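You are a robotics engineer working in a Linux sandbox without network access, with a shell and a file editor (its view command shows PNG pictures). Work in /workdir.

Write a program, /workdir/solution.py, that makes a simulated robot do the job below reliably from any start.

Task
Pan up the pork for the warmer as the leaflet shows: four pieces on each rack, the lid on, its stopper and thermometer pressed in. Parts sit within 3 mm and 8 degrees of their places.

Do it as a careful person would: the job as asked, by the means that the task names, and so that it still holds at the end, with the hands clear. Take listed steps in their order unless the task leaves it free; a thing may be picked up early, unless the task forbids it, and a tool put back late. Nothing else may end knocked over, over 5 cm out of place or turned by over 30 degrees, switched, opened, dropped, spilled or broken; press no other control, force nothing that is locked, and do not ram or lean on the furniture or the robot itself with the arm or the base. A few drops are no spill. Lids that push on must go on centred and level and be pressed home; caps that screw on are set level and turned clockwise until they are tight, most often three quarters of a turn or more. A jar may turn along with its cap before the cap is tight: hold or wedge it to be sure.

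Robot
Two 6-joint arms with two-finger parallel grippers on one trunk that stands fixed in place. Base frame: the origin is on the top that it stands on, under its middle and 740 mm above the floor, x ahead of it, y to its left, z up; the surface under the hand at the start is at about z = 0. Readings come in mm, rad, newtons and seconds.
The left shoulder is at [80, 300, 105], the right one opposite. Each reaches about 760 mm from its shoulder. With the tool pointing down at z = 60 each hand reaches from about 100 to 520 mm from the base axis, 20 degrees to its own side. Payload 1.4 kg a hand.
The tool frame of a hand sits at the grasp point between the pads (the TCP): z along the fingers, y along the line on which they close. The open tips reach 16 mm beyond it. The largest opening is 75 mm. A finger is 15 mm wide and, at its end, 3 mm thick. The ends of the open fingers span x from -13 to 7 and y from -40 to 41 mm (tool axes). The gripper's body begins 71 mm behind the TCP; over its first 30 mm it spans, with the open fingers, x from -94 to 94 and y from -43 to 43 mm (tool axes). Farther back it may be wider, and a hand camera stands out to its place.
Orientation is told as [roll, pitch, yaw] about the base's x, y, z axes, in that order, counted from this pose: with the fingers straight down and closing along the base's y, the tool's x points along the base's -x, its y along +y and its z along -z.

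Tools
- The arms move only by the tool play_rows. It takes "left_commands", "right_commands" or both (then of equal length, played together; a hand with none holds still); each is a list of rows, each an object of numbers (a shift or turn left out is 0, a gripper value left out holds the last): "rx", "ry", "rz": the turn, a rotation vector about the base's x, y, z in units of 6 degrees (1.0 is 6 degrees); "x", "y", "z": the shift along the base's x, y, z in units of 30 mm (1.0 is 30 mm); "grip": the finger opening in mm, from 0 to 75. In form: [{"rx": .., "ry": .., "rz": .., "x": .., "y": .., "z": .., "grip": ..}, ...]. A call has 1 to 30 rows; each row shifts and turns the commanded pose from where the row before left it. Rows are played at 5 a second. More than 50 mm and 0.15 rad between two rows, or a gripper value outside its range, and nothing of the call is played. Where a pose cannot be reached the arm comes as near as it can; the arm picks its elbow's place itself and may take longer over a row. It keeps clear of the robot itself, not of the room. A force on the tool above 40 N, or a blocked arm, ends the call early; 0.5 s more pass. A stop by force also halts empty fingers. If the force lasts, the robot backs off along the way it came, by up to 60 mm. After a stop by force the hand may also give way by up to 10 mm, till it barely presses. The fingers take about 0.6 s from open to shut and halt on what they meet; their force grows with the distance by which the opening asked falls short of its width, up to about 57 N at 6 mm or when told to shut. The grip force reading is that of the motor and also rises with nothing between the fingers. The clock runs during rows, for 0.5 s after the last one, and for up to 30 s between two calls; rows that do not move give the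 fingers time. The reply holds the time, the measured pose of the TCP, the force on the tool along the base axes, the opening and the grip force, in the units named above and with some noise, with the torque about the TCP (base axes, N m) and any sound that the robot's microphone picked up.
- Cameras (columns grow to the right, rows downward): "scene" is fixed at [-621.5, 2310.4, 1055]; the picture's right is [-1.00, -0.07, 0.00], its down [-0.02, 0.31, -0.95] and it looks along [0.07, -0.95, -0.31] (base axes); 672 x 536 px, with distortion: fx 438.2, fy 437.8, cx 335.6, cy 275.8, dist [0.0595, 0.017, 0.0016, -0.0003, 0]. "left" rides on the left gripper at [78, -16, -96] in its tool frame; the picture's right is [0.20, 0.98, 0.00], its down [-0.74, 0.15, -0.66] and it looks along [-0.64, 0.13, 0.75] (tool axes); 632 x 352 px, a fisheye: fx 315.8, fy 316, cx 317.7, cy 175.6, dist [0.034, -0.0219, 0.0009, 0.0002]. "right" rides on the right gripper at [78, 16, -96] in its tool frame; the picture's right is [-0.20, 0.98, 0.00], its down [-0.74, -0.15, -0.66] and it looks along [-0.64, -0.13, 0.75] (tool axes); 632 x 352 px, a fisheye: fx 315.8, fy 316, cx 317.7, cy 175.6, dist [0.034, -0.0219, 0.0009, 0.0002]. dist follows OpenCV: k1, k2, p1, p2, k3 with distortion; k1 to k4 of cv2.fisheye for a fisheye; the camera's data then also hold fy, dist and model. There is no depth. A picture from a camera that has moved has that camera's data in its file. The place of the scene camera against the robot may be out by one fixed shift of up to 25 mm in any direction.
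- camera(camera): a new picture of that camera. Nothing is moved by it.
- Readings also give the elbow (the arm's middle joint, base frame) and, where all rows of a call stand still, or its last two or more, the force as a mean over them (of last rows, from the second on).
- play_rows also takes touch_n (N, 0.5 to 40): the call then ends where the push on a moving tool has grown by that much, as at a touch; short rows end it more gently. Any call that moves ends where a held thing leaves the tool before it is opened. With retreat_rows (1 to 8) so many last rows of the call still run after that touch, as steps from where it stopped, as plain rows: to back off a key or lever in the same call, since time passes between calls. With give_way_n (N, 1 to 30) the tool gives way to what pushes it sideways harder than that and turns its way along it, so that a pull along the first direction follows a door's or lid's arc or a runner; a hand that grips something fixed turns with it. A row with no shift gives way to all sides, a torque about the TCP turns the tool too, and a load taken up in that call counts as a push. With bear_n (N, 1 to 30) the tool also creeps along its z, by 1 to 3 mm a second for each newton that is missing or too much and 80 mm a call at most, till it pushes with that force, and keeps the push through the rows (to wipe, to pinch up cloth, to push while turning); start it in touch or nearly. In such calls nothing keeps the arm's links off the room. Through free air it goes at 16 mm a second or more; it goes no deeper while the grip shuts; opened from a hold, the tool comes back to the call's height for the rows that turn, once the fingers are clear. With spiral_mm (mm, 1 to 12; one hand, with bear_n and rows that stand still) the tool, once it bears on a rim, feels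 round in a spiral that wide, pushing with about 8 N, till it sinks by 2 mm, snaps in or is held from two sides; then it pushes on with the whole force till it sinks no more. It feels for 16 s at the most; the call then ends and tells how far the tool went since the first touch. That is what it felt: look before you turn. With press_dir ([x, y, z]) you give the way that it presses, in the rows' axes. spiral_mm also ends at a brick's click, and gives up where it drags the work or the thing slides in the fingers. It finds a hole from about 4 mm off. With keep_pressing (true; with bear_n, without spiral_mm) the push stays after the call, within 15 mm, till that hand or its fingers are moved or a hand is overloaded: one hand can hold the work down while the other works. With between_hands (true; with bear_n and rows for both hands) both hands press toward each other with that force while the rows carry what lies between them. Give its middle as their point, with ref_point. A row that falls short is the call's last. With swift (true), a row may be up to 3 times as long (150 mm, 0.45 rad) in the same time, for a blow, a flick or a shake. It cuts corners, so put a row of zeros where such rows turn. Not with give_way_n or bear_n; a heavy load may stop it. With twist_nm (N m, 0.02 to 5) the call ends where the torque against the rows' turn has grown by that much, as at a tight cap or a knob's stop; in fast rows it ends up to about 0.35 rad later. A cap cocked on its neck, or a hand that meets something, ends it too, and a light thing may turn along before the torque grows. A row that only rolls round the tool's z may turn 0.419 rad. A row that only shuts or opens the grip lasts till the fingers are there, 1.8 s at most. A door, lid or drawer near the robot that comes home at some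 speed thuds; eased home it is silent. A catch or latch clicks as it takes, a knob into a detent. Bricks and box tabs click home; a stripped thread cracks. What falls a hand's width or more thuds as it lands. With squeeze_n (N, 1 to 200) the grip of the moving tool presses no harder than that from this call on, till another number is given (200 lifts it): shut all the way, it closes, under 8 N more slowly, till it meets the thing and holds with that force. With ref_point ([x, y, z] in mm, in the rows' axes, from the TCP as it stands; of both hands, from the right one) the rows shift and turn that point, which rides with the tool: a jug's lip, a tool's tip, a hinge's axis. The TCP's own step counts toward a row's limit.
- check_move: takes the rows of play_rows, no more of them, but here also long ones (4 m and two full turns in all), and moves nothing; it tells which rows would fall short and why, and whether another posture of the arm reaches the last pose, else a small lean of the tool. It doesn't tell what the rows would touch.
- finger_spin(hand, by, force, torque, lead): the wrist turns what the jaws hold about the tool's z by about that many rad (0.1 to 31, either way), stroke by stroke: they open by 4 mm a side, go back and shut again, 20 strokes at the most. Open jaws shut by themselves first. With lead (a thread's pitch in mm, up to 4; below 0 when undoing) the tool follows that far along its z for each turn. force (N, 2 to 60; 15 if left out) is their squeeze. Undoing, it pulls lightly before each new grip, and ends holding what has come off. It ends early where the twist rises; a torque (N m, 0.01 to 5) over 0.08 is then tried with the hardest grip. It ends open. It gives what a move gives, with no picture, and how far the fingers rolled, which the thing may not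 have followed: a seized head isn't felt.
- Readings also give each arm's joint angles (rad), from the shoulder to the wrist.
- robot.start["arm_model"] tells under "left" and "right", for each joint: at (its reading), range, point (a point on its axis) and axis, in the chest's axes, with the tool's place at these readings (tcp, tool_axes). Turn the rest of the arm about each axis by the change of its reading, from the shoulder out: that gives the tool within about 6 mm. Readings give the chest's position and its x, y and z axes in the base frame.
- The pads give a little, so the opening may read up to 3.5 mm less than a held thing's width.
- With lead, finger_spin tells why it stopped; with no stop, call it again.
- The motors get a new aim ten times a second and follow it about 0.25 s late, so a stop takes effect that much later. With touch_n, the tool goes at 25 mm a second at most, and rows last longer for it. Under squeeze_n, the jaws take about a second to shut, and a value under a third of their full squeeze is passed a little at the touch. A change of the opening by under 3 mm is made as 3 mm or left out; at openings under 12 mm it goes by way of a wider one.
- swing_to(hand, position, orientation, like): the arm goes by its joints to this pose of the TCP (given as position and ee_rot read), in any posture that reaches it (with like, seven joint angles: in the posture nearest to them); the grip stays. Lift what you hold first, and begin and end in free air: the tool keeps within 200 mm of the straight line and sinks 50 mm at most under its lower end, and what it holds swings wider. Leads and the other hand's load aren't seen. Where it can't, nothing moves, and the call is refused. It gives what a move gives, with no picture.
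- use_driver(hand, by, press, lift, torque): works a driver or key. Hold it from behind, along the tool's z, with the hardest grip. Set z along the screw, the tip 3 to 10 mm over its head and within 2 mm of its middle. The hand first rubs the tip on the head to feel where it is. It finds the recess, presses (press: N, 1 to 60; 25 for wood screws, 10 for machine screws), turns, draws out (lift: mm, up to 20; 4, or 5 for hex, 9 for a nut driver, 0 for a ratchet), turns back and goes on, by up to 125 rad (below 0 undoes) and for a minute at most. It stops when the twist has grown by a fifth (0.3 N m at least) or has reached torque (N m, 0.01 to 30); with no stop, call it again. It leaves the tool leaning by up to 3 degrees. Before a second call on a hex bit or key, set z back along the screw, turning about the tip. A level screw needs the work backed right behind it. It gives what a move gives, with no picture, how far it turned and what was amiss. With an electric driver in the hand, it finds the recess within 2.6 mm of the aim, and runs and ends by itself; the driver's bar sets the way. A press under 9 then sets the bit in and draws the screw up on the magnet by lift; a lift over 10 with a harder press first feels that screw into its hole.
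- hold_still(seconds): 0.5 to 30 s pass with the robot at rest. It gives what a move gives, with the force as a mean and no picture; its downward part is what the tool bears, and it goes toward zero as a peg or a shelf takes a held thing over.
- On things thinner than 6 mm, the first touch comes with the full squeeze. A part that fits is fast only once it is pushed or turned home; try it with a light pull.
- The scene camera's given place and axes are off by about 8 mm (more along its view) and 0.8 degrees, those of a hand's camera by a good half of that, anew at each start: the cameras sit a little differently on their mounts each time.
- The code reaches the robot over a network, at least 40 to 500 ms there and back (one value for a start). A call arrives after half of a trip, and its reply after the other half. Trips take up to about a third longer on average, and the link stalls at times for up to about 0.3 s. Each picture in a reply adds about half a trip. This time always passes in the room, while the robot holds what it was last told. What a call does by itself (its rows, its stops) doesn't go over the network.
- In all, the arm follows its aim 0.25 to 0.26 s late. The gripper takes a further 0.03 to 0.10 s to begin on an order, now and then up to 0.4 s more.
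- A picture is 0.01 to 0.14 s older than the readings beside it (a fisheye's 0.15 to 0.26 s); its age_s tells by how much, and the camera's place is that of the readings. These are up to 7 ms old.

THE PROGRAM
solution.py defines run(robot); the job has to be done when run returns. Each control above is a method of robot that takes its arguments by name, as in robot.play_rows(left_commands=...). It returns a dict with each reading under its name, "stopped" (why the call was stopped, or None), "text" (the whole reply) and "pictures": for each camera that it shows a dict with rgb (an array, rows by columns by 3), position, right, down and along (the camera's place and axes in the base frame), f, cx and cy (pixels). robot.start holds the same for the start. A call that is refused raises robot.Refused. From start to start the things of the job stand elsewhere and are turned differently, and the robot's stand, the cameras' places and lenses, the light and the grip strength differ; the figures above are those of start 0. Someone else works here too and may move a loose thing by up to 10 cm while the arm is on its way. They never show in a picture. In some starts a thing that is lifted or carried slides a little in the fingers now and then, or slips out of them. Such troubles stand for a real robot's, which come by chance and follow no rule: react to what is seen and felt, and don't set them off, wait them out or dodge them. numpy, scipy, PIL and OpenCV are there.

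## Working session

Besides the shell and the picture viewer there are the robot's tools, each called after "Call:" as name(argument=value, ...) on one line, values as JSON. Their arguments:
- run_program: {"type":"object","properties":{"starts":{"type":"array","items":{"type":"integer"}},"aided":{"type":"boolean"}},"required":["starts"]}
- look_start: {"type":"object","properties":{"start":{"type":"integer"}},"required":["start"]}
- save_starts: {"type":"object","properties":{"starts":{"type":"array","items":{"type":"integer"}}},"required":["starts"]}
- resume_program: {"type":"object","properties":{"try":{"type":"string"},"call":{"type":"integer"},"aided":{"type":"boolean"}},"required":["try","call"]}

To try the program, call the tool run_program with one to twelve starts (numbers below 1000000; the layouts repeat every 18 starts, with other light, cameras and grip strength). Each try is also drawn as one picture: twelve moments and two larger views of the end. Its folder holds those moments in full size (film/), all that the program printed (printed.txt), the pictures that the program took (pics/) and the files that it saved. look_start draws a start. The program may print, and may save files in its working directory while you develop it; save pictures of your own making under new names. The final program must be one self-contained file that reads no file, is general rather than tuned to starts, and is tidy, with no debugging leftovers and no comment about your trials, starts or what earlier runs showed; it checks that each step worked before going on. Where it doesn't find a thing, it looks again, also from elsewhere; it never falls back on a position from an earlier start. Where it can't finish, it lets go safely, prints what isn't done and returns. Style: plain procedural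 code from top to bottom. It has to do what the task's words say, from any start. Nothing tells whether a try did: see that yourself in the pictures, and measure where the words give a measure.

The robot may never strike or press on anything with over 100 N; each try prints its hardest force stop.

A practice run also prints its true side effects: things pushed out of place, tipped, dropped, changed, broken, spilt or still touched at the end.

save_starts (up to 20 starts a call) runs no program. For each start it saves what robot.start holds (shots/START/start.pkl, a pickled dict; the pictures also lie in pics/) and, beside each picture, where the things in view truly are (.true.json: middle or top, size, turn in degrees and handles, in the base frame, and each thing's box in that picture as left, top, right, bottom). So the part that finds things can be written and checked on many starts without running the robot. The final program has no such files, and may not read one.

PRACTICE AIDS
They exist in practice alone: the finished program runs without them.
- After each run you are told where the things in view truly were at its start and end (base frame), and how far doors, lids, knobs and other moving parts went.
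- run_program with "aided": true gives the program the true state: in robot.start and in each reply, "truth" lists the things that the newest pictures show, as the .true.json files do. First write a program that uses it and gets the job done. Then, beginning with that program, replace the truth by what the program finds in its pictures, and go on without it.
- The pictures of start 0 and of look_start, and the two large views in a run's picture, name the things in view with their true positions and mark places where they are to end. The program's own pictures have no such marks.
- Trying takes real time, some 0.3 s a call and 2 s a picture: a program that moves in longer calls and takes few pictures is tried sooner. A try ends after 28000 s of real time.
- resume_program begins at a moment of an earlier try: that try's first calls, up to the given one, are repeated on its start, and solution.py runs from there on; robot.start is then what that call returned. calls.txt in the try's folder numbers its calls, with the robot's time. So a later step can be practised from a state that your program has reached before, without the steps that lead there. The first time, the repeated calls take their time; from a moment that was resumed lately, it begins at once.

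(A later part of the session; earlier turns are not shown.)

```bash
cd /workdir; cat src/i_look.py src/j_plan.py
```

```text
# ------------------------------------------------------------------ looking

SURVEY = [((-1.4, -0.2, 1.4, 1.4, 1.2, 1.9), 75), ((-1.3, 0.5, 0.7, 1.4, 0.8, 1.9), 75),
          ((-0.5, -0.4, 1.8, 1.4, 0.7, 1.9), 75), ((-0.7, 0.0, 1.4, 1.3, 0.6, 1.9), 0),
          ((0.3, 0.4, 0.8, 1.4, 1.1, 1.9), 0), ((0.3, 0.1, 1.3, 1.2, 0.7, 1.9), 0),
          ((0.3, -0.3, 1.75, 1.4, 1.57, 0.0), 75), ((1.2, -0.6, 2.0, 1.4, 2.6, -1.9), 0),
          ((0.2, -0.2, 1.7, 1.4, 2.5, -1.9), 0), ((-0.6, -0.1, 1.5, 1.4, 2.2, -1.5), 75)]
WANDER = np.array([0.25, 0.25, 0.05, 0.02 * DEG, 0.02 * DEG, 0.1 * DEG])
PLAY_IN_THE_FINGERS = np.array([1.2, 0.4, 1.2, 1 * DEG, 2.5 * DEG, 1.5 * DEG])


def missing(world):
    return [thing for thing in world.things if thing.pose is None]


def note_table(world):
    """The table reaches at least as far to the sides as the things on it."""
    sides = np.concatenate([carry(thing.pose, hull(thing.kind))[:, 1] for thing in world.things if thing.pose is not None])
    world.table = np.array([(0, sides.min()), (WALL_X - 20, sides.max())])


def tour(world, stray=0.0):
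    """Pictures of the whole table from both hands."""
    views = []
    for arm in (world.arms["right"], world.arms["left"]):
        make_room(world, arm)
        for posture, opening in SURVEY:
            travel(world, arm, posture + stray * world.random.uniform(-1, 1, 6), opening)
            views.append(take_view(world, arm))
            if opening:
                find_camera_mount(arm, views[-1])
    return views


def find_missing(world, views):
    """Search pictures for the things that have no pose; the large ones first, for the others may stand on them."""
    for small in (False, True):
        things = [thing for thing in missing(world) if (thing.kind.name in SMALL) == small]
        if things:
            identify(world, views, things, sight_table(world, views, things))


def survey(world):
    """Find all things and the errors of the arms."""
    for kind in WANTED:
        add_thing(world, kind)
    world.unexplored = [(shift(), np.array([slab(350, 900, 0, 0, 100, 480)]))]
    views = tour(world)
    landmarks = [thing for thing in world.things if thing.kind in (PAN, GRATE, LOW_RACK, TALL_RACK)]
    candidates = sight_table(world, views, landmarks)
    calibrate(world, landmarks, candidates)
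    identify(world, views, landmarks, candidates)
    find_missing(world, views)
    if missing(world):
        find_missing(world, tour(world, 0.1))
    world.unexplored = []
    note_table(world)


def follow(world, view, thing):
    """Search a picture for a thing that is no longer where it was; what it carries goes along."""
    memory, before = remember(world), thing.pose
    floor = before[2, 3] if thing.place else 0.0
    for sighting in sightings(world, view, [thing], before[:3, 3], 140, floor):
        if adopt(world, thing, sighting):
            if thing.kind.period == np.pi:
                thing.pose = headed_like(thing.pose, before)
            for rider in riders(world, thing):
                forget(world, rider, thing.pose @ inverse(before) @ rider.pose, NEAR / 2)
            return True
        recall(world, memory)
    return False


def skin_in_sight(world, view, thing):
    """The points of a piece's skin that a picture shows squarely, and which of them look like meat."""
    samples = carry_edges(thing.pose, thing.kind.skin)
    samples = samples[np.sum(unit(view.camera[:3, 3] - samples[:, :3]) * samples[:, 9:12], 1) > 0.4]
    points = samples[in_sight(view, samples, blinds(world, thing)[0]), :3]
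    if len(points) < 0.25 * len(samples):
        return points[:0], np.zeros(0, bool)
    return points, sample(view.images[MEAT], project(carry(inverse(view.camera), points))) > 0.5


def mottle_at(view, points):
    """The pattern of meat at points in the tool frame, scaled so that equal patterns have the product 1."""
    values = sample(view.images[MOTTLE], project(carry(inverse(view.arm.camera), points)))
    return unit(values - values.mean(-1, keepdims=True))


def note_mottle(world, arm, thing):
    """Note how the piece that has just been taken looks; false if there is no meat between the fingers."""
    view = take_view(world, arm)
    points, is_meat = skin_in_sight(world, view, thing)
    thing.marks = carry(inverse(tool_pose(arm)), points[is_meat])
    thing.mottle = mottle_at(view, thing.marks) if is_meat.any() else None
    return is_meat.sum() > 0.5 * len(points)


def track_grip(view, thing):
    """See by its mottle how a held piece has slid and turned between the fingers."""
    best = np.zeros(3)
    for size, counts in ((1, (9, 9, 21)), (0.3, (7, 7, 11)), (0.08, (5, 5, 7))):
        tries = best + size * np.array(list(product(*(np.linspace(-1, 1, count) for count in counts))))
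        moves = turn(1, tries[:, 2] * 40 * DEG)
        moves[:, [0, 2], 3] = 12 * tries[:, :2]
        matches = mottle_at(view, carry(moves, thing.marks)) @ thing.mottle
        index = np.argmax(matches - 0.12 * length(tries) ** 2)
        best = tries[index]
    thing.match = matches[index]
    if matches[index] > 0.45:
        thing.grip = moves[index] @ thing.first_grip
        thing.pose = tool_pose(view.arm) @ thing.grip
    return matches[index] > 0.45


def refit_grip(world, view, thing):
    """See how the held thing sits in the fingers; if it is not as it was taken, it has slid."""
    tool = view.camera @ inverse(view.arm.camera)
    expected = tool @ thing.first_grip
    lever = np.kron(np.eye(2), tool[:3, :3])
    lever[:3, 3:] = np.cross(tool[:3, :3].T, expected[:3, 3] - carry(tool, 8 * UP[None])).T
    noise = fit_noise(thing.kind, expected[:3, 3] - view.camera[:3, 3])
    for slid, looseness in enumerate((1, np.array([6, 1, 6, 2, 4, 2]))):
        spread = lever @ np.diag((looseness * PLAY_IN_THE_FINGERS) ** 2) @ lever.T
        found = fit(view, thing.kind, expected, spread + noise, blinds(world, thing))
        if found.score > thing.kind.needed and found.surprise < 16:
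            if slid or is_exact(thing.kind):
                thing.pose = nudge(expected, spread @ np.linalg.solve(spread + noise, found.step))
                thing.grip = inverse(tool) @ thing.pose
            if slid:
                thing.first_grip = thing.grip
            return True
    return False


def verify(world, view, thing):
    """Whether a picture shows a thing where it is expected, and whether it shows clearly that it has gone."""
    if thing.kind is PORK:
        _, is_meat = skin_in_sight(world, view, thing)
        return is_meat.sum() > 0.6 * len(is_meat), is_meat.sum() < 0.4 * len(is_meat)
    found = (observe if is_exact(thing.kind) else examine)(world, view, thing)
    return found.good, found.share > 0.6 and found.score < 0.4 * thing.kind.needed


def look(world, arm, wanted=None):
    """Take a picture and bring all that it shows up to date; what has clearly gone, or is wanted, is searched for."""
    view, lost = take_view(world, arm), []
    for thing in sorted(world.things, key=lambda thing: (thing.kind.roughness, thing.kind is PAN)):
        thing.seen = False
        if thing is arm.held:
            thing.seen = track_grip(view, thing) if thing.kind is PORK else refit_grip(world, view, thing)
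        elif thing.pose is not None and not thing.covered and length(thing.pose[:3, 3] - view.camera[:3, 3]) < 480:
            loosen(world, thing, WANDER)
            thing.seen, gone = verify(world, view, thing)
            if (gone and not thing.place) or (thing is wanted and not thing.seen and thing.kind is not PORK):
                lost.append(thing)
    for thing in lost:
        thing.seen = follow(world, view, thing)
        thing.checked = False
    return view


def viewpoint(world, points, distance, directions, stray, used):
    """An empty hand and a posture from which it sees some points, from near one of the directions but a new one."""
    centre, offers = points.mean(0), []
    screens = solids(thing for thing in world.things if thing.kind.opaque)
    for arm in [arm for arm in world.arms.values() if not arm.held]:
        wished = unit(world.random.choice(directions, 8000))
        away = unit(world.random.normal(wished, (stray, stray, 0)))
        cameras = np.tile(np.eye(4), (len(away), 1, 1))
        cameras[:, :3, :3] = Rotation.random(len(away), world.random).as_matrix()
        cameras[:, :3, 3] = centre + away * distance * world.random.uniform(0.9, 1.25, (len(away), 1))
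        joints = joints_for(arm, cameras @ inverse(arm.camera))
        good = np.flatnonzero((joint_room(joints) > 0.08) & (np.sum(cameras[:, :3, 2] * away, 1) < -0.6))
        hidden = 1 - in_picture(Record(camera=cameras[good], free=free_pixels(arm)), points).mean(1)
        sight_lines = centre + away[good, None] * np.linspace(60, distance, 12)[:, None]
        costs = 5000 * hidden + length((joints[good] - arm.joints) * LEVERS) + 500 * length(away - wished)[good] ** 2
        costs += sum(800 * np.exp(-(length(away[good] - side) / 0.4) ** 2) for side in used)
        costs += 2000 * (distance_to(screens, sight_lines, 5).min(1) < 5)
        costs += 500 * like_failures(arm, cameras[good] @ inverse(arm.camera))
        free = clearance(arm, joints[good], obstacles(world), arm.opening) > MARGIN_ON_THE_WAY
        offers += [(cost, arm, joints[index], away[index]) for cost, index in zip(costs[free], good[free])]
    if not offers and stray < 0.5:
        return viewpoint(world, points, distance, directions, stray + 0.2, used)
    if not offers:
        raise Setback("no place to look from")
    _, arm, posture, side = min(offers, key=lambda offer: offer[0])
    used.append(side)
    return arm, posture


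def surroundings(thing, margin):
    """A grid of points at half a thing's height that reaches beyond it by a margin."""
    half = (np.abs(thing.kind.slabs[:, :2]) + thing.kind.slabs[:, 3:5] + thing.kind.slabs[:, 6:7]).max(0) + margin
    grid = np.array(list(product(np.linspace(-1, 1, 9) * half[0], np.linspace(-1, 1, 5) * half[1], [0])))
    return carry(thing.pose, grid + middle(thing.kind, shift()))


def look_at(world, thing, points, distance, directions=(UP,), stray=0.02, used=None):
    """Go and look at a thing from where these points are in view."""
    arm, posture = viewpoint(world, points, distance, directions, stray, [] if used is None else used)
    make_room(world, arm)
    travel(world, arm, posture)
    return look(world, arm, thing)


def inspect(world, thing):
    """Measure a thing from straight above; if it isn't there, look from several sides and at last on the whole table."""
    near, before, used = 190 if thing.kind.name in SMALL else 280, thing.pose, []
    for margin, distance, stray in ((10, near, 0.02), (30, 240, 0.4), (80, 320, 0.4), (80, 320, 0.4), (80, 320, 0.4)):
        view = look_at(world, thing, surroundings(thing, margin), distance, stray=stray, used=used)
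        if thing.kind is PORK:
            found = examine(world, view, thing)
            thing.seen = (found.good and found.surprise < 10) or follow(world, view, thing) or thing.seen
        if thing.seen:
            break
    else:
        thing.pose = thing.place = None
        return find_missing(world, tour(world, 0.1))
    if thing.kind is PORK and len(used) == 1:
        measure_pork(world, view, thing)
    if thing.kind.twins and not riders(world, thing):
        aim(world, view)
        thing.pose = thing.pose @ best_twin(view, thing.kind, thing.pose, blinds(world, thing))[0]
    if thing.kind is LID and thing.place:
        points = np.vstack([surroundings(thing, 10), surroundings(thing.place.parent, 20)])
        corners = np.array(list(product((-0.5, 0.5), (-0.5, 0.5), [0.75]))) @ thing.pose[:3, :3].T
        look_at(world, thing, points, 360, corners, 0.1)
    thing.checked = len(used) == 1 or length((thing.pose - before)[:3, 3]) < 5


# ------------------------------------------------------------------ grasps and plans

BACKED_OFF = shift(15, 0, -65)
FIRST_LIFT, MOST_SAG = 45.0, 41.0
RELAY_COSTS = {"stopper": 4.0, "thermometer": 12.0}
PARKED_ARM = np.array([slab(125, 125, 125, 0, 350)])


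def grasp_family(points, tip_depth, opening, pitches, tilts=(0, 1, 1), yaws=(0,)):
    """Grasps round each (x, z, cost) point of a thing, which the finger tips pass by tip_depth.

    The hand pitches about the line on which it closes and tilts across it; both are given in
    degrees as the largest angle, the step, and the angle that counts as one unit of cost.
    """
    poses, costs = [], []
    for (x, z, cost), yaw, pitch, tilt in product(points, yaws, *(np.arange(-most, most + 1, step) for most, step, _ in (pitches, tilts))):
        beyond = np.clip((tip_depth - 6 * abs(np.sin(pitch * DEG))) / np.cos(pitch * DEG), 3.5, 14)
        poses.append(shift(x, 0, z) @ turn(2, yaw * DEG) @ turn(0, tilt * DEG) @ turn(1, pitch * DEG) @ FINGERS_DOWN @ shift(z=beyond - 16))
        costs.append(cost + (pitch / pitches[2]) ** 2 + abs(tilt) / tilts[2])
    return Record(poses=np.array(poses), costs=np.array(costs), opening=opening)


def set_handling(kind, *families, width, alike=2, squeeze=200, sway=12 * DEG, engages=8, press=0):
    """How a kind is held, the usual grasps first; it is alike in so many headings and bears a tilt of sway on the way."""
    vars(kind).update(families=families, width=width, turns=turn(2, np.arange(alike) * 2 * np.pi / alike), squeeze=squeeze,
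                      sway=sway, engages=engages, press=press)


set_handling(PORK, grasp_family([(0, 20, 0)], 10.5, 56, (50, 10, 40), (10, 10, 8)),
             grasp_family([(0, 20, 4), (0, 26, 4.5), (0, 30, 6), (-15, 26, 6), (15, 26, 6)], 10.5, 50, (50, 10, 40), (30, 10, 12)),
             width=42, squeeze=25, sway=np.pi)
set_handling(LOW_RACK, grasp_family([(0, LOW_DECK + 22, 0)], 12, 36, (48, 8, 40), yaws=[90]), width=4)
set_handling(TALL_RACK, grasp_family([(0, TALL_DECK + 22, 0)], 12, 36, (48, 8, 40), yaws=[90]), width=4)
set_handling(LID, grasp_family([(0, HANDLE_Z, 0)], 14, 44, (49, 7, 50), (49, 7, 60), yaws=[0, 180]), width=12, alike=1, engages=14)
set_handling(STOPPER, grasp_family([(0, 21, 0)], 7, 31, (56, 4, 30)), width=16, alike=36, sway=np.pi, engages=12, press=22)
set_handling(THERMOMETER, grasp_family([(0, 32, 0), (0, 35, 1)], 5, 58, (56, 4, 40)),
             grasp_family([(0, 32, 4)], 7, 58, (56, 4, 40), (32, 8, 8)), width=42, alike=36, sway=np.pi, engages=25, press=18)


def pose_of(place):
    return place.parent.pose @ place.offset if place.parent else place.offset


def stroke_costs(arm, strokes, around, opening, wanted):
    """What tight joints and tight gaps make strokes of four tool poses cost; infinite where they can't be made."""
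    costs = np.full(wanted.shape, np.inf)
    joints = joints_for(arm, strokes[wanted])
    room, gap = joint_room(joints).min(1), np.zeros(len(joints))
    gap[room > 0.05] = clearance(arm, joints[room > 0.05].reshape(-1, 6), around, opening).reshape(-1, 4).min(1)
    costs[wanted] = np.where(gap > 0.5, 4 * np.maximum(0.25 - room, 0) + 0.15 * np.maximum(7 - gap, 0), np.inf)
    return costs


def stroke(pose, step):
    return np.array([nudge(pose, share * step) for share in np.linspace(0, 1, 4)])


def force_costs(arm, tools, push):
    """What a push, or a pull if negative, costs: the more the wrist yields the more, and much if it can't be commanded."""
    joints = np.nan_to_num(joints_for(arm, tools))
    aims = braced(arm, joints, push + weight(arm))
    here, there = (links(arm.hand, angles)[..., 6, :3, 3] for angles in (joints, aims))
    possible = (joint_room(aims) > 0) & (distance_to(FIXTURES, there, 60) > 50) & (there[..., 2] - here[..., 2] < MOST_SAG)
    return 3 * length(aims - joints) + 5 * ~possible


def access(world, arm, thing, pose, family, rise=None):
    """Per grasp, the best way to have a hand at a thing with this pose and to get both away from there.

    With a rise the thing must go straight up by so much; without, it may also come toward the arm.
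    Where the wrist can't keep it level that high, it may tip a little on the way.
    """
    kind, around = thing.kind, obstacles(world, thing) + [(mount(other_arm(world, arm).hand), PARKED_ARM)]
    turns, grasps = kind.turns, family.poses
    tools = pose @ turns[:, None] @ grasps
    balls = hand_balls(arm, family.opening)
    fits = (distance_to([(shift(), kind.slabs)], carry(grasps, balls[:, 1:4]), 20) > balls[:, 4]).all(1)
    backing = tools[:, :, None] @ stroke(shift(), difference(BACKED_OFF, shift()))
    costs = stroke_costs(arm, backing, around, family.opening, np.tile(fits, (len(turns), 1)))
    costs += 2 * like_failures(arm, tools) + force_costs(arm, tools, kind.press if rise and kind.press else -9.81 * kind.mass)
    lifts, lift_costs = np.zeros(costs.shape + (4, 4)), np.full(costs.shape, np.inf)
    inward, points = unit((mount(arm.hand) - pose)[:3, 3] * [1, 1, 0]), hull(kind)
    for slant, tip in [(0, 0), (0, 7), (0, 12)] if rise else [(0, 0), (0.4, 0), (0.9, 0)]:
        poses = stroke(pose, np.r_[(rise or FIRST_LIFT) * (UP * (1 + tip / 60) + slant * inward), tip * DEG * np.cross(UP, inward)])
        if slant == 0 or distance_to(around, carry(poses[1:], points), 4).min() > 3:
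            wanted, lift = np.isfinite(costs) & np.isinf(lift_costs), poses @ inverse(pose)
            lifts[wanted] = lift[-1]
            lift_costs[wanted] = stroke_costs(arm, lift @ tools[:, :, None], around, kind.width, wanted)[wanted] + slant + tip / 4
    best = (costs + lift_costs).argmin(0), np.arange(len(grasps))
    return Record(family=family, costs=(costs + lift_costs)[best], turns=turns[best[0]], lifts=lifts[best],
                  joints=np.nan_to_num(solve_joints(arm.hand, tools[best])))


def transfer(arm, thing, place, taking, giving):
    family = taking.family
    costs = family.costs + taking.costs + giving.costs + np.sum((giving.joints - taking.joints)[:, 3:] ** 2, 1) / 12
    best = costs.argmin()
    return Record(arm=arm, thing=thing, place=place, cost=costs[best], lift=taking.lifts[best], opening=family.opening,
                  grasp=taking.turns[best] @ family.poses[best])


def is_possible(way):
    return np.isfinite(way.costs).any()


def loose(world, kind):
    return [thing for thing in world.things if thing.kind is kind and not thing.place and thing.pose is not None]


def cheapest(plans):
    return min(plans, key=lambda plan: plan.cost)


def free_spots(world, thing):
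    """Places on the grate or the table where a thing would lie free, those between the arms first."""
    grate = next(other for other in world.things if other.kind is GRATE)
    around, points = obstacles(world, thing), hull(thing.kind)
    draws = world.random.uniform((90, -300, 0), (560, 620, np.pi), (3000, 3))
    for x, y, yaw in draws[np.argsort(np.hypot(draws[:, 0] - 280, draws[:, 1]) * world.random.uniform(1, 3, len(draws)))]:
        pose = shift(x, y) @ turn(2, yaw)
        footprint = carry(pose, points)
        on_grate = thing.kind is PORK and np.all(np.abs(carry(inverse(grate.pose), footprint)[:, :2]) < (146, 128))
        on_table = np.all((footprint[:, :2] > world.table[0]) & (footprint[:, :2] < world.table[1]))
        others = [solid for solid in around if not (on_grate and solid[1] is GRATE.slabs)]
        pose[2, 3] = GRATE_TOP if on_grate else 0
        if on_table and distance_to(others, carry(pose, points), 16).min() > 15:
            yield Record(kind=thing.kind, parent=None, offset=pose, rise=None)


def relays(world, thing, places, family):
    """Plans that bring a thing to a free spot from which an arm can take it on to one of the places."""
    arms, plans = list(world.arms.values()), []
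    taking = {arm: access(world, arm, thing, thing.pose, family) for arm in arms}
    takers = [arm for arm in arms if is_possible(taking[arm])]
    for later in thing.kind.families:
        giving = {(arm, place): access(world, arm, thing, pose_of(place), later, place.rise) for arm in arms for place in places}
        if any(map(is_possible, giving.values())):
            break
    for spot in islice(free_spots(world, thing), 60 if takers else 0):
        there = {arm: access(world, arm, thing, spot.offset, later) for arm in arms}
        onward = cheapest(transfer(arm, thing, place, there[arm], giving[arm, place]) for arm in arms for place in places)
        if np.isfinite(onward.cost):
            plan = cheapest(transfer(arm, thing, spot, taking[arm], there[arm] if family is later
                                     else access(world, arm, thing, spot.offset, family)) for arm in takers)
            plan.cost = RELAY_COSTS.get(thing.kind.name, 2.5) + plan.cost / 3 + onward.cost + 0.5 * (spot.offset[2, 3] == 0)
            plans += [plan] * int(np.isfinite(plan.cost))
        if len(plans) == 10:
            break
    return plans


def choose_transfer(world, things, places):
    """The best way to get one of these things to one of these places, or to a spot on the way there."""
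    kind, arms, plans = things[0].kind, list(world.arms.values()), []
    for family in kind.families:
        taking = {(arm, thing): access(world, arm, thing, thing.pose, family) for arm in arms for thing in things}
        giving = {(arm, place): access(world, arm, things[0], pose_of(place), family, place.rise) for arm in arms for place in places}
        plans += [transfer(arm, thing, place, taking[arm, thing], giving[arm, place]) for arm in arms for thing in things for place in places]
        if cheapest(plans).cost > RELAY_COSTS.get(kind.name, 2.5) + 1:
            easiest = min(things, key=lambda thing: min((family.costs + taking[arm, thing].costs).min() for arm in arms))
            plans += relays(world, easiest, places, family)
        if cheapest(plans).cost < 6.5:
            break
    return cheapest(plans)


def clearing(world, thing):
    """Plans that take the loose part which lies closest to a thing out of the way."""
    points = carry(thing.pose, hull(thing.kind))
    gaps = {(other, place): distance_to(solids([other]), points, 80).min() for step in world.steps for place in step[:1]
            for other in loose(world, place.kind) if other is not thing}
    return [plan for other, place in sorted(gaps, key=gaps.get)[:1] if gaps[other, place] < 80
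            for plan in relays(world, other, [place], other.kind.families[0])]


def choose_lid_heading(world, places):
    """The lid fits either way round: take the way in which it and then its fittings are easiest to put on."""
    seat, costs = places[0], []
    for offset in (seat.offset, seat.offset @ turn(2, np.pi)):
        memory, seat.offset, total = remember(world), offset, 0.0
        for place in places:
            for thing in loose(world, place.kind):
                total += min(choose_transfer(world, [thing], [place]).cost, 30)
                thing.pose = pose_of(place)
        recall(world, memory)
        costs.append(total)
    if costs[0] < costs[1]:
        seat.offset = seat.offset @ turn(2, np.pi)
```

```bash
cd /workdir; cat src/k_handle.py src/l_job.py; cat dev/shim.py dev/mk.sh dev/ed.py; ls dev runs
```

```text
# ------------------------------------------------------------------ taking and setting down

SET_DOWN = np.array([2.5, 2.5, 2.0, 1.5 * DEG, 1.5 * DEG, 3 * DEG])


def goal_of(thing, place):
    """Of the poses that are right at a place, the one that heads most nearly as the thing does."""
    goals = pose_of(place) @ thing.kind.turns
    return goals[np.argmax(goals[:, :3, 0] @ thing.pose[:3, 0])]


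def misfit(thing):
    """How far a thing is from its place: sideways, in height and in angle."""
    step = difference(thing.pose, goal_of(thing, thing.place))
    return np.array([length(step[:2]), abs(step[2]), length(step[3:5] if thing.kind.period == 0 else step[3:])])


def grasp(world, plan):
    """Close the fingers on a thing and take up its weight; false if it was not where the plan had it."""
    arm, thing, planned = plan.arm, plan.thing, plan.thing.pose
    kind = thing.kind
    make_room(world, arm)
    travel(world, arm, joints_for(arm, planned @ plan.grasp @ BACKED_OFF), plan.opening)
    loosen(world, thing, WANDER * 2)
    look(world, arm, thing)
    if not thing.seen:
        raise Setback(f"the {kind.name} is not seen before the hand")
    change = difference(thing.pose @ plan.grasp, planned @ plan.grasp)
    if not thing.checked or length(change[:3]) > 9 or length(change[3:]) > 10 * DEG:
        return False
    slide(world, arm, thing.pose @ plan.grasp @ shift(0, 0, -30))
    slide(world, arm, thing.pose @ plan.grasp, 8, touch_n=20)
    if is_exact(kind):
        look(world, arm)
    if not thing.checked or not settle(world, arm, thing.pose @ plan.grasp, 1.2):
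        raise Setback(f"the fingers did not get round the {kind.name}")
    grip(world, arm, 0, kind.squeeze)
    if not -5 < arm.opening - kind.width < 6:
        raise Setback(f"the fingers closed to {arm.opening:.0f} mm on the {kind.name}")
    miss = difference(inverse(tool_pose(arm)) @ thing.pose @ plan.grasp, np.eye(4))
    thing.grip = thing.first_grip = nudge(np.eye(4), miss * [1, 0, 1, 0, 1, 0]) @ inverse(plan.grasp)
    move(world, thing, tool_pose(arm) @ thing.grip)
    if kind is PORK and not note_mottle(world, arm, thing):
        raise Setback("the pork is not seen between the fingers")
    arm.held, thing.place = thing, None
    take_weight(world, arm)
    return True


def bring(world, arm, place, opening):
    """Carry the held thing to above a place, and on if the place is seen to have moved."""
    thing = arm.held
    for _ in range(3):
        expected = pose_of(place)
        way = access(world, arm, thing, expected, Record(poses=inverse(thing.grip)[None], opening=opening), place.rise)
        if not is_possible(way):
            raise Setback(f"the {thing.kind.name} can't be set down as it is held")
        travel(world, arm, joints_for(arm, way.lifts[0] @ expected @ way.turns[0] @ inverse(thing.grip)))
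        look(world, arm, place.parent if place.parent and place.parent.kind in (PAN, LID) else None)
        if length(pose_of(place)[:3, 3] - expected[:3, 3]) < 10:
            return settle(world, arm, way.lifts[0] @ goal_of(thing, place) @ inverse(thing.grip), 2.5)
    raise Setback(f"the place of the {thing.kind.name} keeps moving")


def lower(world, arm, place):
    """Lower the held thing onto a place, or press it in."""
    thing, kind = arm.held, arm.held.kind

    def tool_at(height):
        return shift(z=height) @ goal_of(thing, place) @ inverse(thing.grip)

    slide(world, arm, tool_at(kind.engages), 10, touch_n=20)
    look(world, arm)
    if not settle(world, arm, tool_at(kind.engages)):
        raise Setback(f"the {kind.name} meets something above its place")
    slide(world, arm, tool_at(1), 5)
    if not (kind.press and place.parent):
        settle(world, arm, tool_at(1))
    elif thing.pose[2, 3] - pose_of(place)[2, 3] > 14:
        raise Setback(f"the {kind.name} missed its hole")
    else:
        thing.snapped = press(world, arm, 1.5 * kind.press)


def back_off(world, arm):
    """Draw the hand back from its work, as far as the arm can."""
    tool = tool_pose(arm)
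    with suppress(Setback):
        slide(world, arm, tool @ shift(0, 0, -25), 10)
        slide(world, arm, tool @ BACKED_OFF)


def release(world, arm, place, opening):
    """Let go of the held thing at a place, draw back and look at it."""
    thing, arm.held = arm.held, None
    forget(world, thing, shift(*thing.pose[:2, 3], pose_of(place)[2, 3]) @ turn(2, heading(thing.pose)), SET_DOWN)
    thing.place = place if place.parent else None
    grip(world, arm, opening)
    back_off(world, arm)
    look(world, arm, thing)


def still_holds(world, arm):
    note(world, world.robot.hold_still(seconds=0.5))
    return arm.held and -5 < arm.opening - arm.held.kind.width < 6


def set_down(world, plan, close_by):
    """Put the held thing at its place or, if that fails, at some free spot."""
    arm, thing = plan.arm, plan.thing
    for place in chain([plan.place] * 3, islice(free_spots(world, thing), 30)):
        before = tool_pose(arm)
        try:
            if not close_by:
                bring(world, arm, place, plan.opening)
            lower(world, arm, place)
        except Setback as setback:
            print("setback:", setback)
            close_by = False
            if not still_holds(world, arm):
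                raise
            if length((tool_pose(arm) - before)[:3, 3]) > 3:
                arm.failures.append(tool_pose(arm))
                with suppress(Setback):
                    slide(world, arm, shift(z=30) @ tool_pose(arm))
        else:
            return release(world, arm, place, plan.opening)
    raise Setback(f"no spot for the {thing.kind.name}")


def carry_out(world, plan):
    """Take a thing to a place; one that is nearly there is only lifted a little."""
    arm, thing = plan.arm, plan.thing
    close_by = thing.place is plan.place and np.all(misfit(thing) < (10, 8, 12 * DEG))
    if grasp(world, plan):
        thing.corrections += close_by
        if not close_by:
            slide(world, arm, plan.lift @ tool_pose(arm), 12)
        set_down(world, plan, close_by)
        if not thing.seen:
            inspect(world, thing)


def touch_down(world, arm):
    """Lower the hand until what it holds rests on something."""
    with suppress(Setback):
        while settle(world, arm, shift(z=-12) @ tool_pose(arm), 4):
            pass


def recover(world, plan):
    """Let go after a setback, draw the hand back and find the thing again."""
    arm, thing = plan.arm, plan.thing
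    arm.failures.append(tool_pose(arm))
    if arm.held:
        if still_holds(world, arm):
            touch_down(world, arm)
        arm.held = None
        forget(world, thing, shift(*thing.pose[:2, 3]) @ turn(2, heading(thing.pose)), NEAR)
    if thing.pose is not None:
        with suppress(Setback):
            grip(world, arm, plan.opening)
        if distance_to(obstacles(world), tool_pose(arm)[None, :3, 3], 30)[0] < 30:
            back_off(world, arm)
        loosen(world, thing, SET_DOWN)
        inspect(world, thing)


def attempt(world, plan):
    try:
        carry_out(world, plan)
    except Setback as setback:
        print("setback:", setback)
        recover(world, plan)


# ------------------------------------------------------------------ the job

LID_SEAT = 55.0
SLOTS = (-104.7, -40.0, 40.0, 104.7)
GOOD_ENOUGH = np.array([2.0, 3.0, 5 * DEG])


def steps_of_the_leaflet(world):
    """The places to fill, step by step."""
    pan, low_rack, tall_rack, lid = (next(thing for thing in world.things if thing.kind is kind)
                                     for kind in (PAN, LOW_RACK, TALL_RACK, LID))

    def place(kind, parent, offset, rise):
        return Record(kind=kind, parent=parent, offset=offset, rise=rise)

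    def slots(rack, deck, rise):
        return [place(PORK, rack, shift(x, 0, deck + 1.2) @ turn(2, np.pi / 2), rise) for x in SLOTS]

    return [[place(LOW_RACK, pan, shift(z=PAN_FLOOR), 78)], slots(low_rack, LOW_DECK, 65),
            [place(TALL_RACK, pan, shift(z=PAN_FLOOR), 78)], slots(tall_rack, TALL_DECK, 52),
            [place(LID, pan, shift(z=LID_SEAT), 50)],
            [place(STOPPER, lid, shift(-GROMMET_X, 0, GROMMET_Z - 7.9), 30)],
            [place(THERMOMETER, lid, shift(GROMMET_X, 0, GROMMET_Z - 21.5), 40)]]


def is_off(thing):
    """Whether a placed thing should be taken again; what has snapped in is not."""
    if thing.kind.press:
        return thing.checked and not thing.snapped and (thing.corrections < 2 or misfit(thing)[1] > 2)
    return thing.checked and np.any(misfit(thing) > GOOD_ENOUGH * (3 if thing.corrections > 2 else 1))


def next_plan(world, things, places):
    """A transfer of one of these things or, if none can be had as it lies, of something that is in the way."""
    for choice in ([thing for thing in things if thing.checked], things):
        plan = choose_transfer(world, choice, places) if choice else None
        if plan and np.isfinite(plan.cost):
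            return plan
    unchecked = [thing for thing in things if not thing.checked]
    if unchecked:
        return Record(thing=unchecked[0])
    return min(clearing(world, things[0]), key=lambda plan: plan.cost, default=None)


def fill(world, places):
    """Put a thing at each place, inspect them all and correct those that are off."""
    kind, parent = places[0].kind, places[0].parent
    for _ in range(12 + 8 * len(places)):
        placed = [thing for thing in world.things if thing.place in places]
        empty = [place for place in places if place not in [thing.place for thing in placed]]
        off, unchecked = [thing for thing in placed if is_off(thing)], [thing for thing in placed if not thing.checked]
        try:
            if parent.pose is None or (empty and not loose(world, kind)):
                find_missing(world, tour(world, 0.1))
            elif off or empty:
                plan = next_plan(world, *((off[:1], [off[0].place]) if off else (loose(world, kind), empty)))
                if plan is None:
                    return False
                attempt(world, plan) if plan.thing.checked else inspect(world, plan.thing)
            elif unchecked:
                inspect(world, unchecked[0])
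            else:
                return True
        except Setback as setback:
            print("setback:", setback)
    return False


def assemble(world):
    """Follow the leaflet; gives the steps that are not done."""
    world.steps = steps = steps_of_the_leaflet(world)
    for number, places in enumerate(steps):
        if places[0].kind is LID:
            choose_lid_heading(world, [step[0] for step in steps[number:]])
        if not fill(world, places):
            return steps[number:]
        if places[0].kind in (TALL_RACK, LID):
            for thing in world.things:
                thing.covered = thing.place is not None and thing.place not in places
    lid_place = steps[-1][0].parent.place
    steps[-1][0].parent.checked = False
    return [] if fill(world, [lid_place]) else [[lid_place]]


def run(robot):
    world = new_world(robot)
    survey(world)
    for places in assemble(world):
        print(f"not done: {places[0].kind.name} on the {places[0].parent.kind.name}")
    for arm in world.arms.values():
        with suppress(Setback):
            make_room(world, arm)


# ---- development shim
import pickle as _pk, time as _tm, io as _io, os as _os, traceback as _tb
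_RESUME = None
_MODE = None
_CAP = 1500
_KINDS = {k.name: k for k in WANTED}
_NAME = {'pan': 'small roaster pan', 'low rack': 'low pan rack', 'tall rack': 'tall pan rack', 'lid': 'domed pan lid', 'grate': 'cooling grate', 'pork': 'pork piece', 'stopper': 'vent stopper', 'thermometer': 'pan thermometer', 'leaflet': 'leaflet'}
class _P(_pk.Pickler):
    def persistent_id(s, o):
        if o is Record: return 'Record'
        if isinstance(o, _Proxy): return 'robot'
        if isinstance(o, Record) and hasattr(o, 'slabs'): return o.name
def _dumps(w):
    b = _io.BytesIO(); _P(b).dump(w); return b.getvalue()
def _loads(b, robot=None):
    u = _pk.Unpickler(_io.BytesIO(b)); u.persistent_load = lambda k: Record if k == 'Record' else robot if k == 'robot' else _KINDS[k]; return u.load()
_D = Record(world=None, robot=None, out=None, clock=0)
def _say(*a):
    if _D.out: print(f'[{_D.robot.n} {_D.clock:.0f}s]', *a, file=_D.out, flush=True)
class _Proxy:
    def __init__(s, robot):
        s._r = robot; s.start = robot.start; s.Refused = robot.Refused; s.n = 0; s.truth = []; s.all = []
        s.f = open('log.pkl', 'wb'); s._put('start', {}, robot.start)
    def _put(s, name, args, r):
        d = {k: v for k, v in r.items() if k != 'pictures'}
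        d['pictures'] = {h: {k: v for k, v in p.items() if k != 'rgb'} for h, p in r.get('pictures', {}).items()}
        if name == 'camera' and _D.world is not None and hasattr(_D.world, 'table'): d['world'] = _dumps(_D.world)
        if name == 'camera': s.truth = r.get('truth', []); s.all = s.truth + s.all
        _D.clock = r.get('clock', _D.clock); s.last = d
        _pk.dump((s.n, name, args, d), s.f); s.f.flush()
    def __getattr__(s, name):
        def call(**k):
            s.n += 1
            if _D.clock > _CAP: _say('CAP'); _print('dev cap'); raise SystemExit
            try: r = getattr(s._r, name)(**k)
            except s.Refused as e:
                _say('REFUSED', name, e); raise
            s._put(name, k, r)
            if r.get('stopped') or 'out of reach' in r.get('text', '') or 'heard' in r.get('text', ''): _say('  TEXT', r.get('stopped'), '|', [l for l in r['text'].split('\n') if not l.startswith(('left_', 'right_', 'chest', 'clock', 'left joints', 'right joints', 'stopped'))], [r[h + '_wrist_force'] for h in SIDE if h + '_commands' in k])
            return r
        return call
def _true(w, t, pool=None):
    c = middle(t.kind, w.gauge @ t.pose)
    us = [u for u in (pool or _D.robot.truth) if u['name'] == _NAME.get(t.kind.name)]
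    return min(us, key=lambda u: length(c - u['centre'])) if us else None
def _err(w, t, pool=None):
    u = _true(w, t, pool)
    if u is None: return 'no truth'
    p = w.gauge @ t.pose; e = middle(t.kind, p) - u['centre']; dy = ((heading(p) / DEG - u['yaw'] + 90) % 180 - 90) * (t.kind.period > 0)
    return f"err {(turn(2, -heading(p))[:3, :3] @ e).round(1)} yaw {dy:.1f} tilt {np.arccos(min(p[2, 2], 1)) / DEG:.0f}/{u['tilt']}"
def _true_misfit(w, t):
    u, v = _true(w, t), _true(w, t.place.parent, _D.robot.all)
    if u is None or v is None: return ''
    y = heading(w.gauge @ t.place.parent.pose); y += ((v['yaw'] * DEG - y + np.pi / 2) % np.pi - np.pi / 2) * (abs((v['yaw'] * DEG - y + np.pi / 2) % np.pi - np.pi / 2) > .7 * DEG)
    rel = turn(2, -y)[:3, :3] @ (np.array(u['centre']) - v['centre'])
    return f"TRUE off {(rel[:2] - t.place.offset[:2, 3]).round(1)} z {u['foot_top_z']} yaw {(u['yaw'] - (y + heading(t.place.offset)) / DEG + 90) % 180 - 90:.0f} tilt {u['tilt']}"
def _wrap(name):
    def deco(f):
        g = globals()[name]; globals()[name] = lambda *a, **k: f(g, *a, **k)
    return deco
@_wrap('new_world')
def _(g, robot):
    _D.world = g(robot); _D.world.gauge = np.eye(4)
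    if _RESUME:
        f = open(_RESUME[0] + '/log.pkl', 'rb')
        while True:
            n, name, a, d = _pk.load(f)
            if n > _RESUME[1]: break
            if 'world' in d: b = d['world']
            if n == _RESUME[1]: break
        _D.world = _loads(b, robot)
        if 'left_position' in robot.start: note(_D.world, robot.start)
    return _D.world
@_wrap('steps_of_the_leaflet')
def _(g, w):
    new = g(w)
    if hasattr(w, 'steps'):
        for a, b in zip(sum(w.steps, []), sum(new, [])): vars(a).update(vars(b))
    else: w.steps = new
    return w.steps
@_wrap('survey')
def _(g, w):
    if _RESUME: return
    g(w); A, B = [], []
    for t in w.things:
        if t.pose is not None and t.kind in (PAN, GRATE, LOW_RACK, TALL_RACK, LID) and _true(w, t, _D.robot.all): A.append(t.pose[:2, 3]); B.append(_true(w, t, _D.robot.all)['centre'][:2])
    if len(A) > 2:
        A = np.array(A); B = np.array(B); a = A - A.mean(0); b = B - B.mean(0)
        w.gauge = shift(*B.mean(0)) @ turn(2, np.arctan2((a[:, 0] * b[:, 1] - a[:, 1] * b[:, 0]).sum(), (a * b).sum())) @ shift(*-A.mean(0))
    _say('SURVEY cpu %.0f' % _tm.process_time(), [t.kind.name for t in missing(w)])
    for t in w.things:
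        if t.pose is not None: _say('   ', t.kind.name, t.pose[:3, 3].round(), round(heading(t.pose) / DEG), _err(w, t, _D.robot.all))
@_wrap('choose_transfer')
def _(g, w, things, places):
    p = g(w, things, places)
    if np.isinf(p.cost): _say('NO PLAN', p.thing.kind.name); return p
    T = p.thing.pose @ p.grasp
    _say('PLAN', p.arm.hand, p.thing.kind.name, w.things.index(p.thing), p.thing.pose[:3, 3].round(), '->', pose_of(p.place)[:3, 3].round(), '' if p.place.parent else 'RELAY', 'cost %.1f lean %.0f tilt %.0f' % (p.cost, np.arccos(-T[2, 2]) / DEG, np.arcsin(T[2, 1]) / DEG), 'cpu %.0f' % _tm.process_time())
    return p
_fits = []
@_wrap('examine')
def _(g, w, v, t, *a):
    f = g(w, v, t, *a); _fits.append((t, f)); return f
@_wrap('refit_grip')
def _(g, w, v, t):
    before = t.grip; r = g(w, v, t); d = difference(t.grip, before); _say('  held', r, d[:3].round(1), (d[3:] / DEG).round(1), _err(w, t)); return r
@_wrap('track_grip')
def _(g, v, t):
    r = g(v, t); d = difference(t.grip @ inverse(t.first_grip), np.eye(4)); _say('  track', r, '%.2f' % t.match, d[[0, 2]].round(1), round(d[4] / DEG), _err(_D.world, t)); return r
@_wrap('note_mottle')
def _(g, w, arm, t):
    r = g(w, arm, t); _say('  mottle', r, len(t.marks), _err(w, t)); return r
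@_wrap('press')
def _(g, w, arm, *a):
    t = arm.held; p = t.pose; n = _D.robot.n; r = g(w, arm, *a); _say('PRESS', r, 'calls', _D.robot.n - n, 'from z %.1f' % p[2, 3], 'moved', (t.pose - p)[:3, 3].round(1)); return r
@_wrap('follow')
def _(g, w, v, t):
    b = t.pose; r = g(w, v, t); _say('  FOLLOW', t.kind.name, w.things.index(t), r, (t.pose - b)[:3, 3].round(1), _err(w, t)); return r
@_wrap('look')
def _(g, w, arm, wanted=None):
    _fits.clear(); v = g(w, arm, wanted)
    _say('  look', ' '.join(f"{t.kind.name[:3]}{'' if f.good else '!'}:{f.share:.1f}/{f.score:.2f}/{f.surprise:.0f}" for t, f in _fits if f.share > .15), '|', wanted and f'{wanted.kind.name} {wanted.seen} {_err(w, wanted)}')
    return v
@_wrap('settle')
def _(g, w, arm, tool, *a):
    e0 = difference(tool_pose(arm), tool); n = _D.robot.n; r = g(w, arm, tool, *a); e = difference(tool_pose(arm), tool)
    _say('  settle', _D.robot.n - n, '' if r else 'BLOCKED', e0[:3].round(1), e[:3].round(1), '%.1f deg' % (length(e[3:]) / DEG), _D.robot.last.get(arm.hand + '_wrist_force')); return r
@_wrap('grip')
def _(g, w, arm, *a):
    g(w, arm, *a); _say('  grip', a, arm.opening, _D.robot.last[arm.hand + '_grip_force'])
@_wrap('release')
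def _(g, w, arm, *a):
    t = arm.held; g(w, arm, *a)
    if t.place: _say('PLACED', t.kind.name, (misfit(t) / [1, 1, DEG]).round(1), _true_misfit(w, t))
@_wrap('inspect')
def _(g, w, t):
    b = _err(w, t, _D.robot.all[:0]); g(w, t)
    if t.pose is not None: _say('INSPECT', t.kind.name, w.things.index(t), b, '=>', _err(w, t), *(((misfit(t) / [1, 1, DEG]).round(1), _true_misfit(w, t)) if t.place else ()))
@_wrap('measure_pork')
def _(g, w, v, t):
    r = g(w, v, t); _say('  MEASURE', r, (inverse(t.pose) @ v.camera)[:3, 3].round()); return r
@_wrap('assemble')
def _(g, w):
    if _MODE == 'lid':
        choose_lid_heading(w, [s[0] for s in steps_of_the_leaflet(w)[4:]])
        for places in steps_of_the_leaflet(w)[4:]:
            if not fill(w, places): break
        return []
    return g(w)
@_wrap('recover')
def _(g, *a):
    _say('RECOVER', _tb.format_exc().strip().split('\n')[-1]); return g(*a)
@_wrap('best_twin')
def _(g, v, k, p, h):
    r = g(v, k, p, h)
    if _D.world and hasattr(_D.world, 'table') and not np.allclose(r[0], np.eye(4)): _say('  TWIN', k.name, r[0][:2, 3], round(r[1].score, 2))
    return r
_print = print
def print(*a, **k):
    if not k: _say('PRINT', *a)
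    if k or not a[0].startswith('setback'): _print(*a, **k)
_run = run
def run(robot):
    np.set_printoptions(precision=2, suppress=True, linewidth=200)
    t = _tm.time(); _D.robot = _Proxy(robot); _D.out = open('dev.txt', 'w')
    try: _run(_D.robot)
    except SystemExit: pass
    except BaseException: _say(_tb.format_exc()); raise
    _say('END real %.0f s, cpu %.0f s' % (_tm.time() - t, _tm.process_time()))
#!/bin/bash
# [MODE=x] mk.sh [run call] : development build;  mk.sh final : clean build
cd /workdir
cat src/[a-y]_*.py > solution.py
[ "$1" = final ] && exit
cat dev/shim.py >> solution.py
[ -n "$1" ] && sed -i "s|^_RESUME = None|_RESUME = ('/workdir/runs/$1', $2)|" solution.py
[ -n "$CAP" ] && sed -i "s|^_CAP = .*|_CAP = $CAP|" solution.py
[ -n "$MODE" ] && sed -i "s|^_MODE = None|_MODE = '$MODE'|" solution.py
python3 -c "import solution"
def sub(f,*pairs):
    f=f if '/' in f else '/workdir/src/'+f
    s=open(f).read()
    for a,b in pairs:
        assert s.count(a)==1,(f,a,s.count(a))
        s=s.replace(a,b)
    open(f,'w').write(s)
def between(f,a,b,new):
    f=f if '/' in f else '/workdir/src/'+f
    s=open(f).read();i=s.index(a);j=s.index(b,i) if b else len(s)
    open(f,'w').write(s[:i]+new+s[j:])
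dev:
b1.py
b2.py
ba.pkl
ba.py
c1.py
cal_start11.pkl
cal_start4.pkl
cam.py
cv1.py
data.py
e1.py
e2.py
e3.py
e4.py
ed.py
f1.py
f2.py
f3.py
f4.py
fr1.py
fr2.py
fr3.py
fr4.py
g1.py
g2.py
g3.py
g4.py
g5.py
geo.py
h.py
h2.py
items.py
k1.py
k10.py
k2.py
k3.py
k4.py
k5.py
k6.py
k7.py
k8.py
k9.py
kin.py
layouts.py
lcal.pkl
lcal.py
lcal2.pkl
lcal2.py
leaf.py
lfit.py
lfit2.py
lib.py
logs.py
m.py
mk.sh
mont.py
mount.py
moves.py
mt2.py
o1.py
p1.py
p2.py
p3.py
p4.py
p5.py
q1.py
q2.py
q3.py
q4.py
q5.py
q6.py
q7.py
q8.py
r.py
s1.py
s2.py
sc1.py
sc2.py
shim.py
snap.py
sv.py
sv2.py
sv3.py
sv4.py
t.py
t1.py
t10.py
t2.py
t3.py
t4.py
t5.py
t6.py
t7.py
t8.py
t9.py
th1.py
th2.py
tr1.py
u1.py
u2.py
u3.py
u4.py
u5.py
u6.py
u7.py
u8.py
u9.py
v.py
w1.py
w2.py
w3.py
w4.py
w5.py
w6.py
w7.py
w8.py
ws.py
xlib.py
z.py

runs:
002_start4
003_start4
004_start11
004_start4
005_start4
006_start0
006_start1
006_start12
006_start14
006_start16
006_start17
006_start2
006_start3
006_start5
006_start6
006_start7
006_start9
007_start15
007_start4
007_start9
008_start13
008_start2
008_start4
008_start9
009_start0
009_start1
009_start10
009_start11
009_start13
009_start14
009_start15
009_start2
009_start3
009_start4
009_start5
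009_start8
010_start0
010_start1
010_start10
010_start13
010_start15
010_start16
010_start3
010_start4
010_start5
010_start7
011_start0
012_start0
013_start0
014_start18
014_start22
014_start29
014_start31
```

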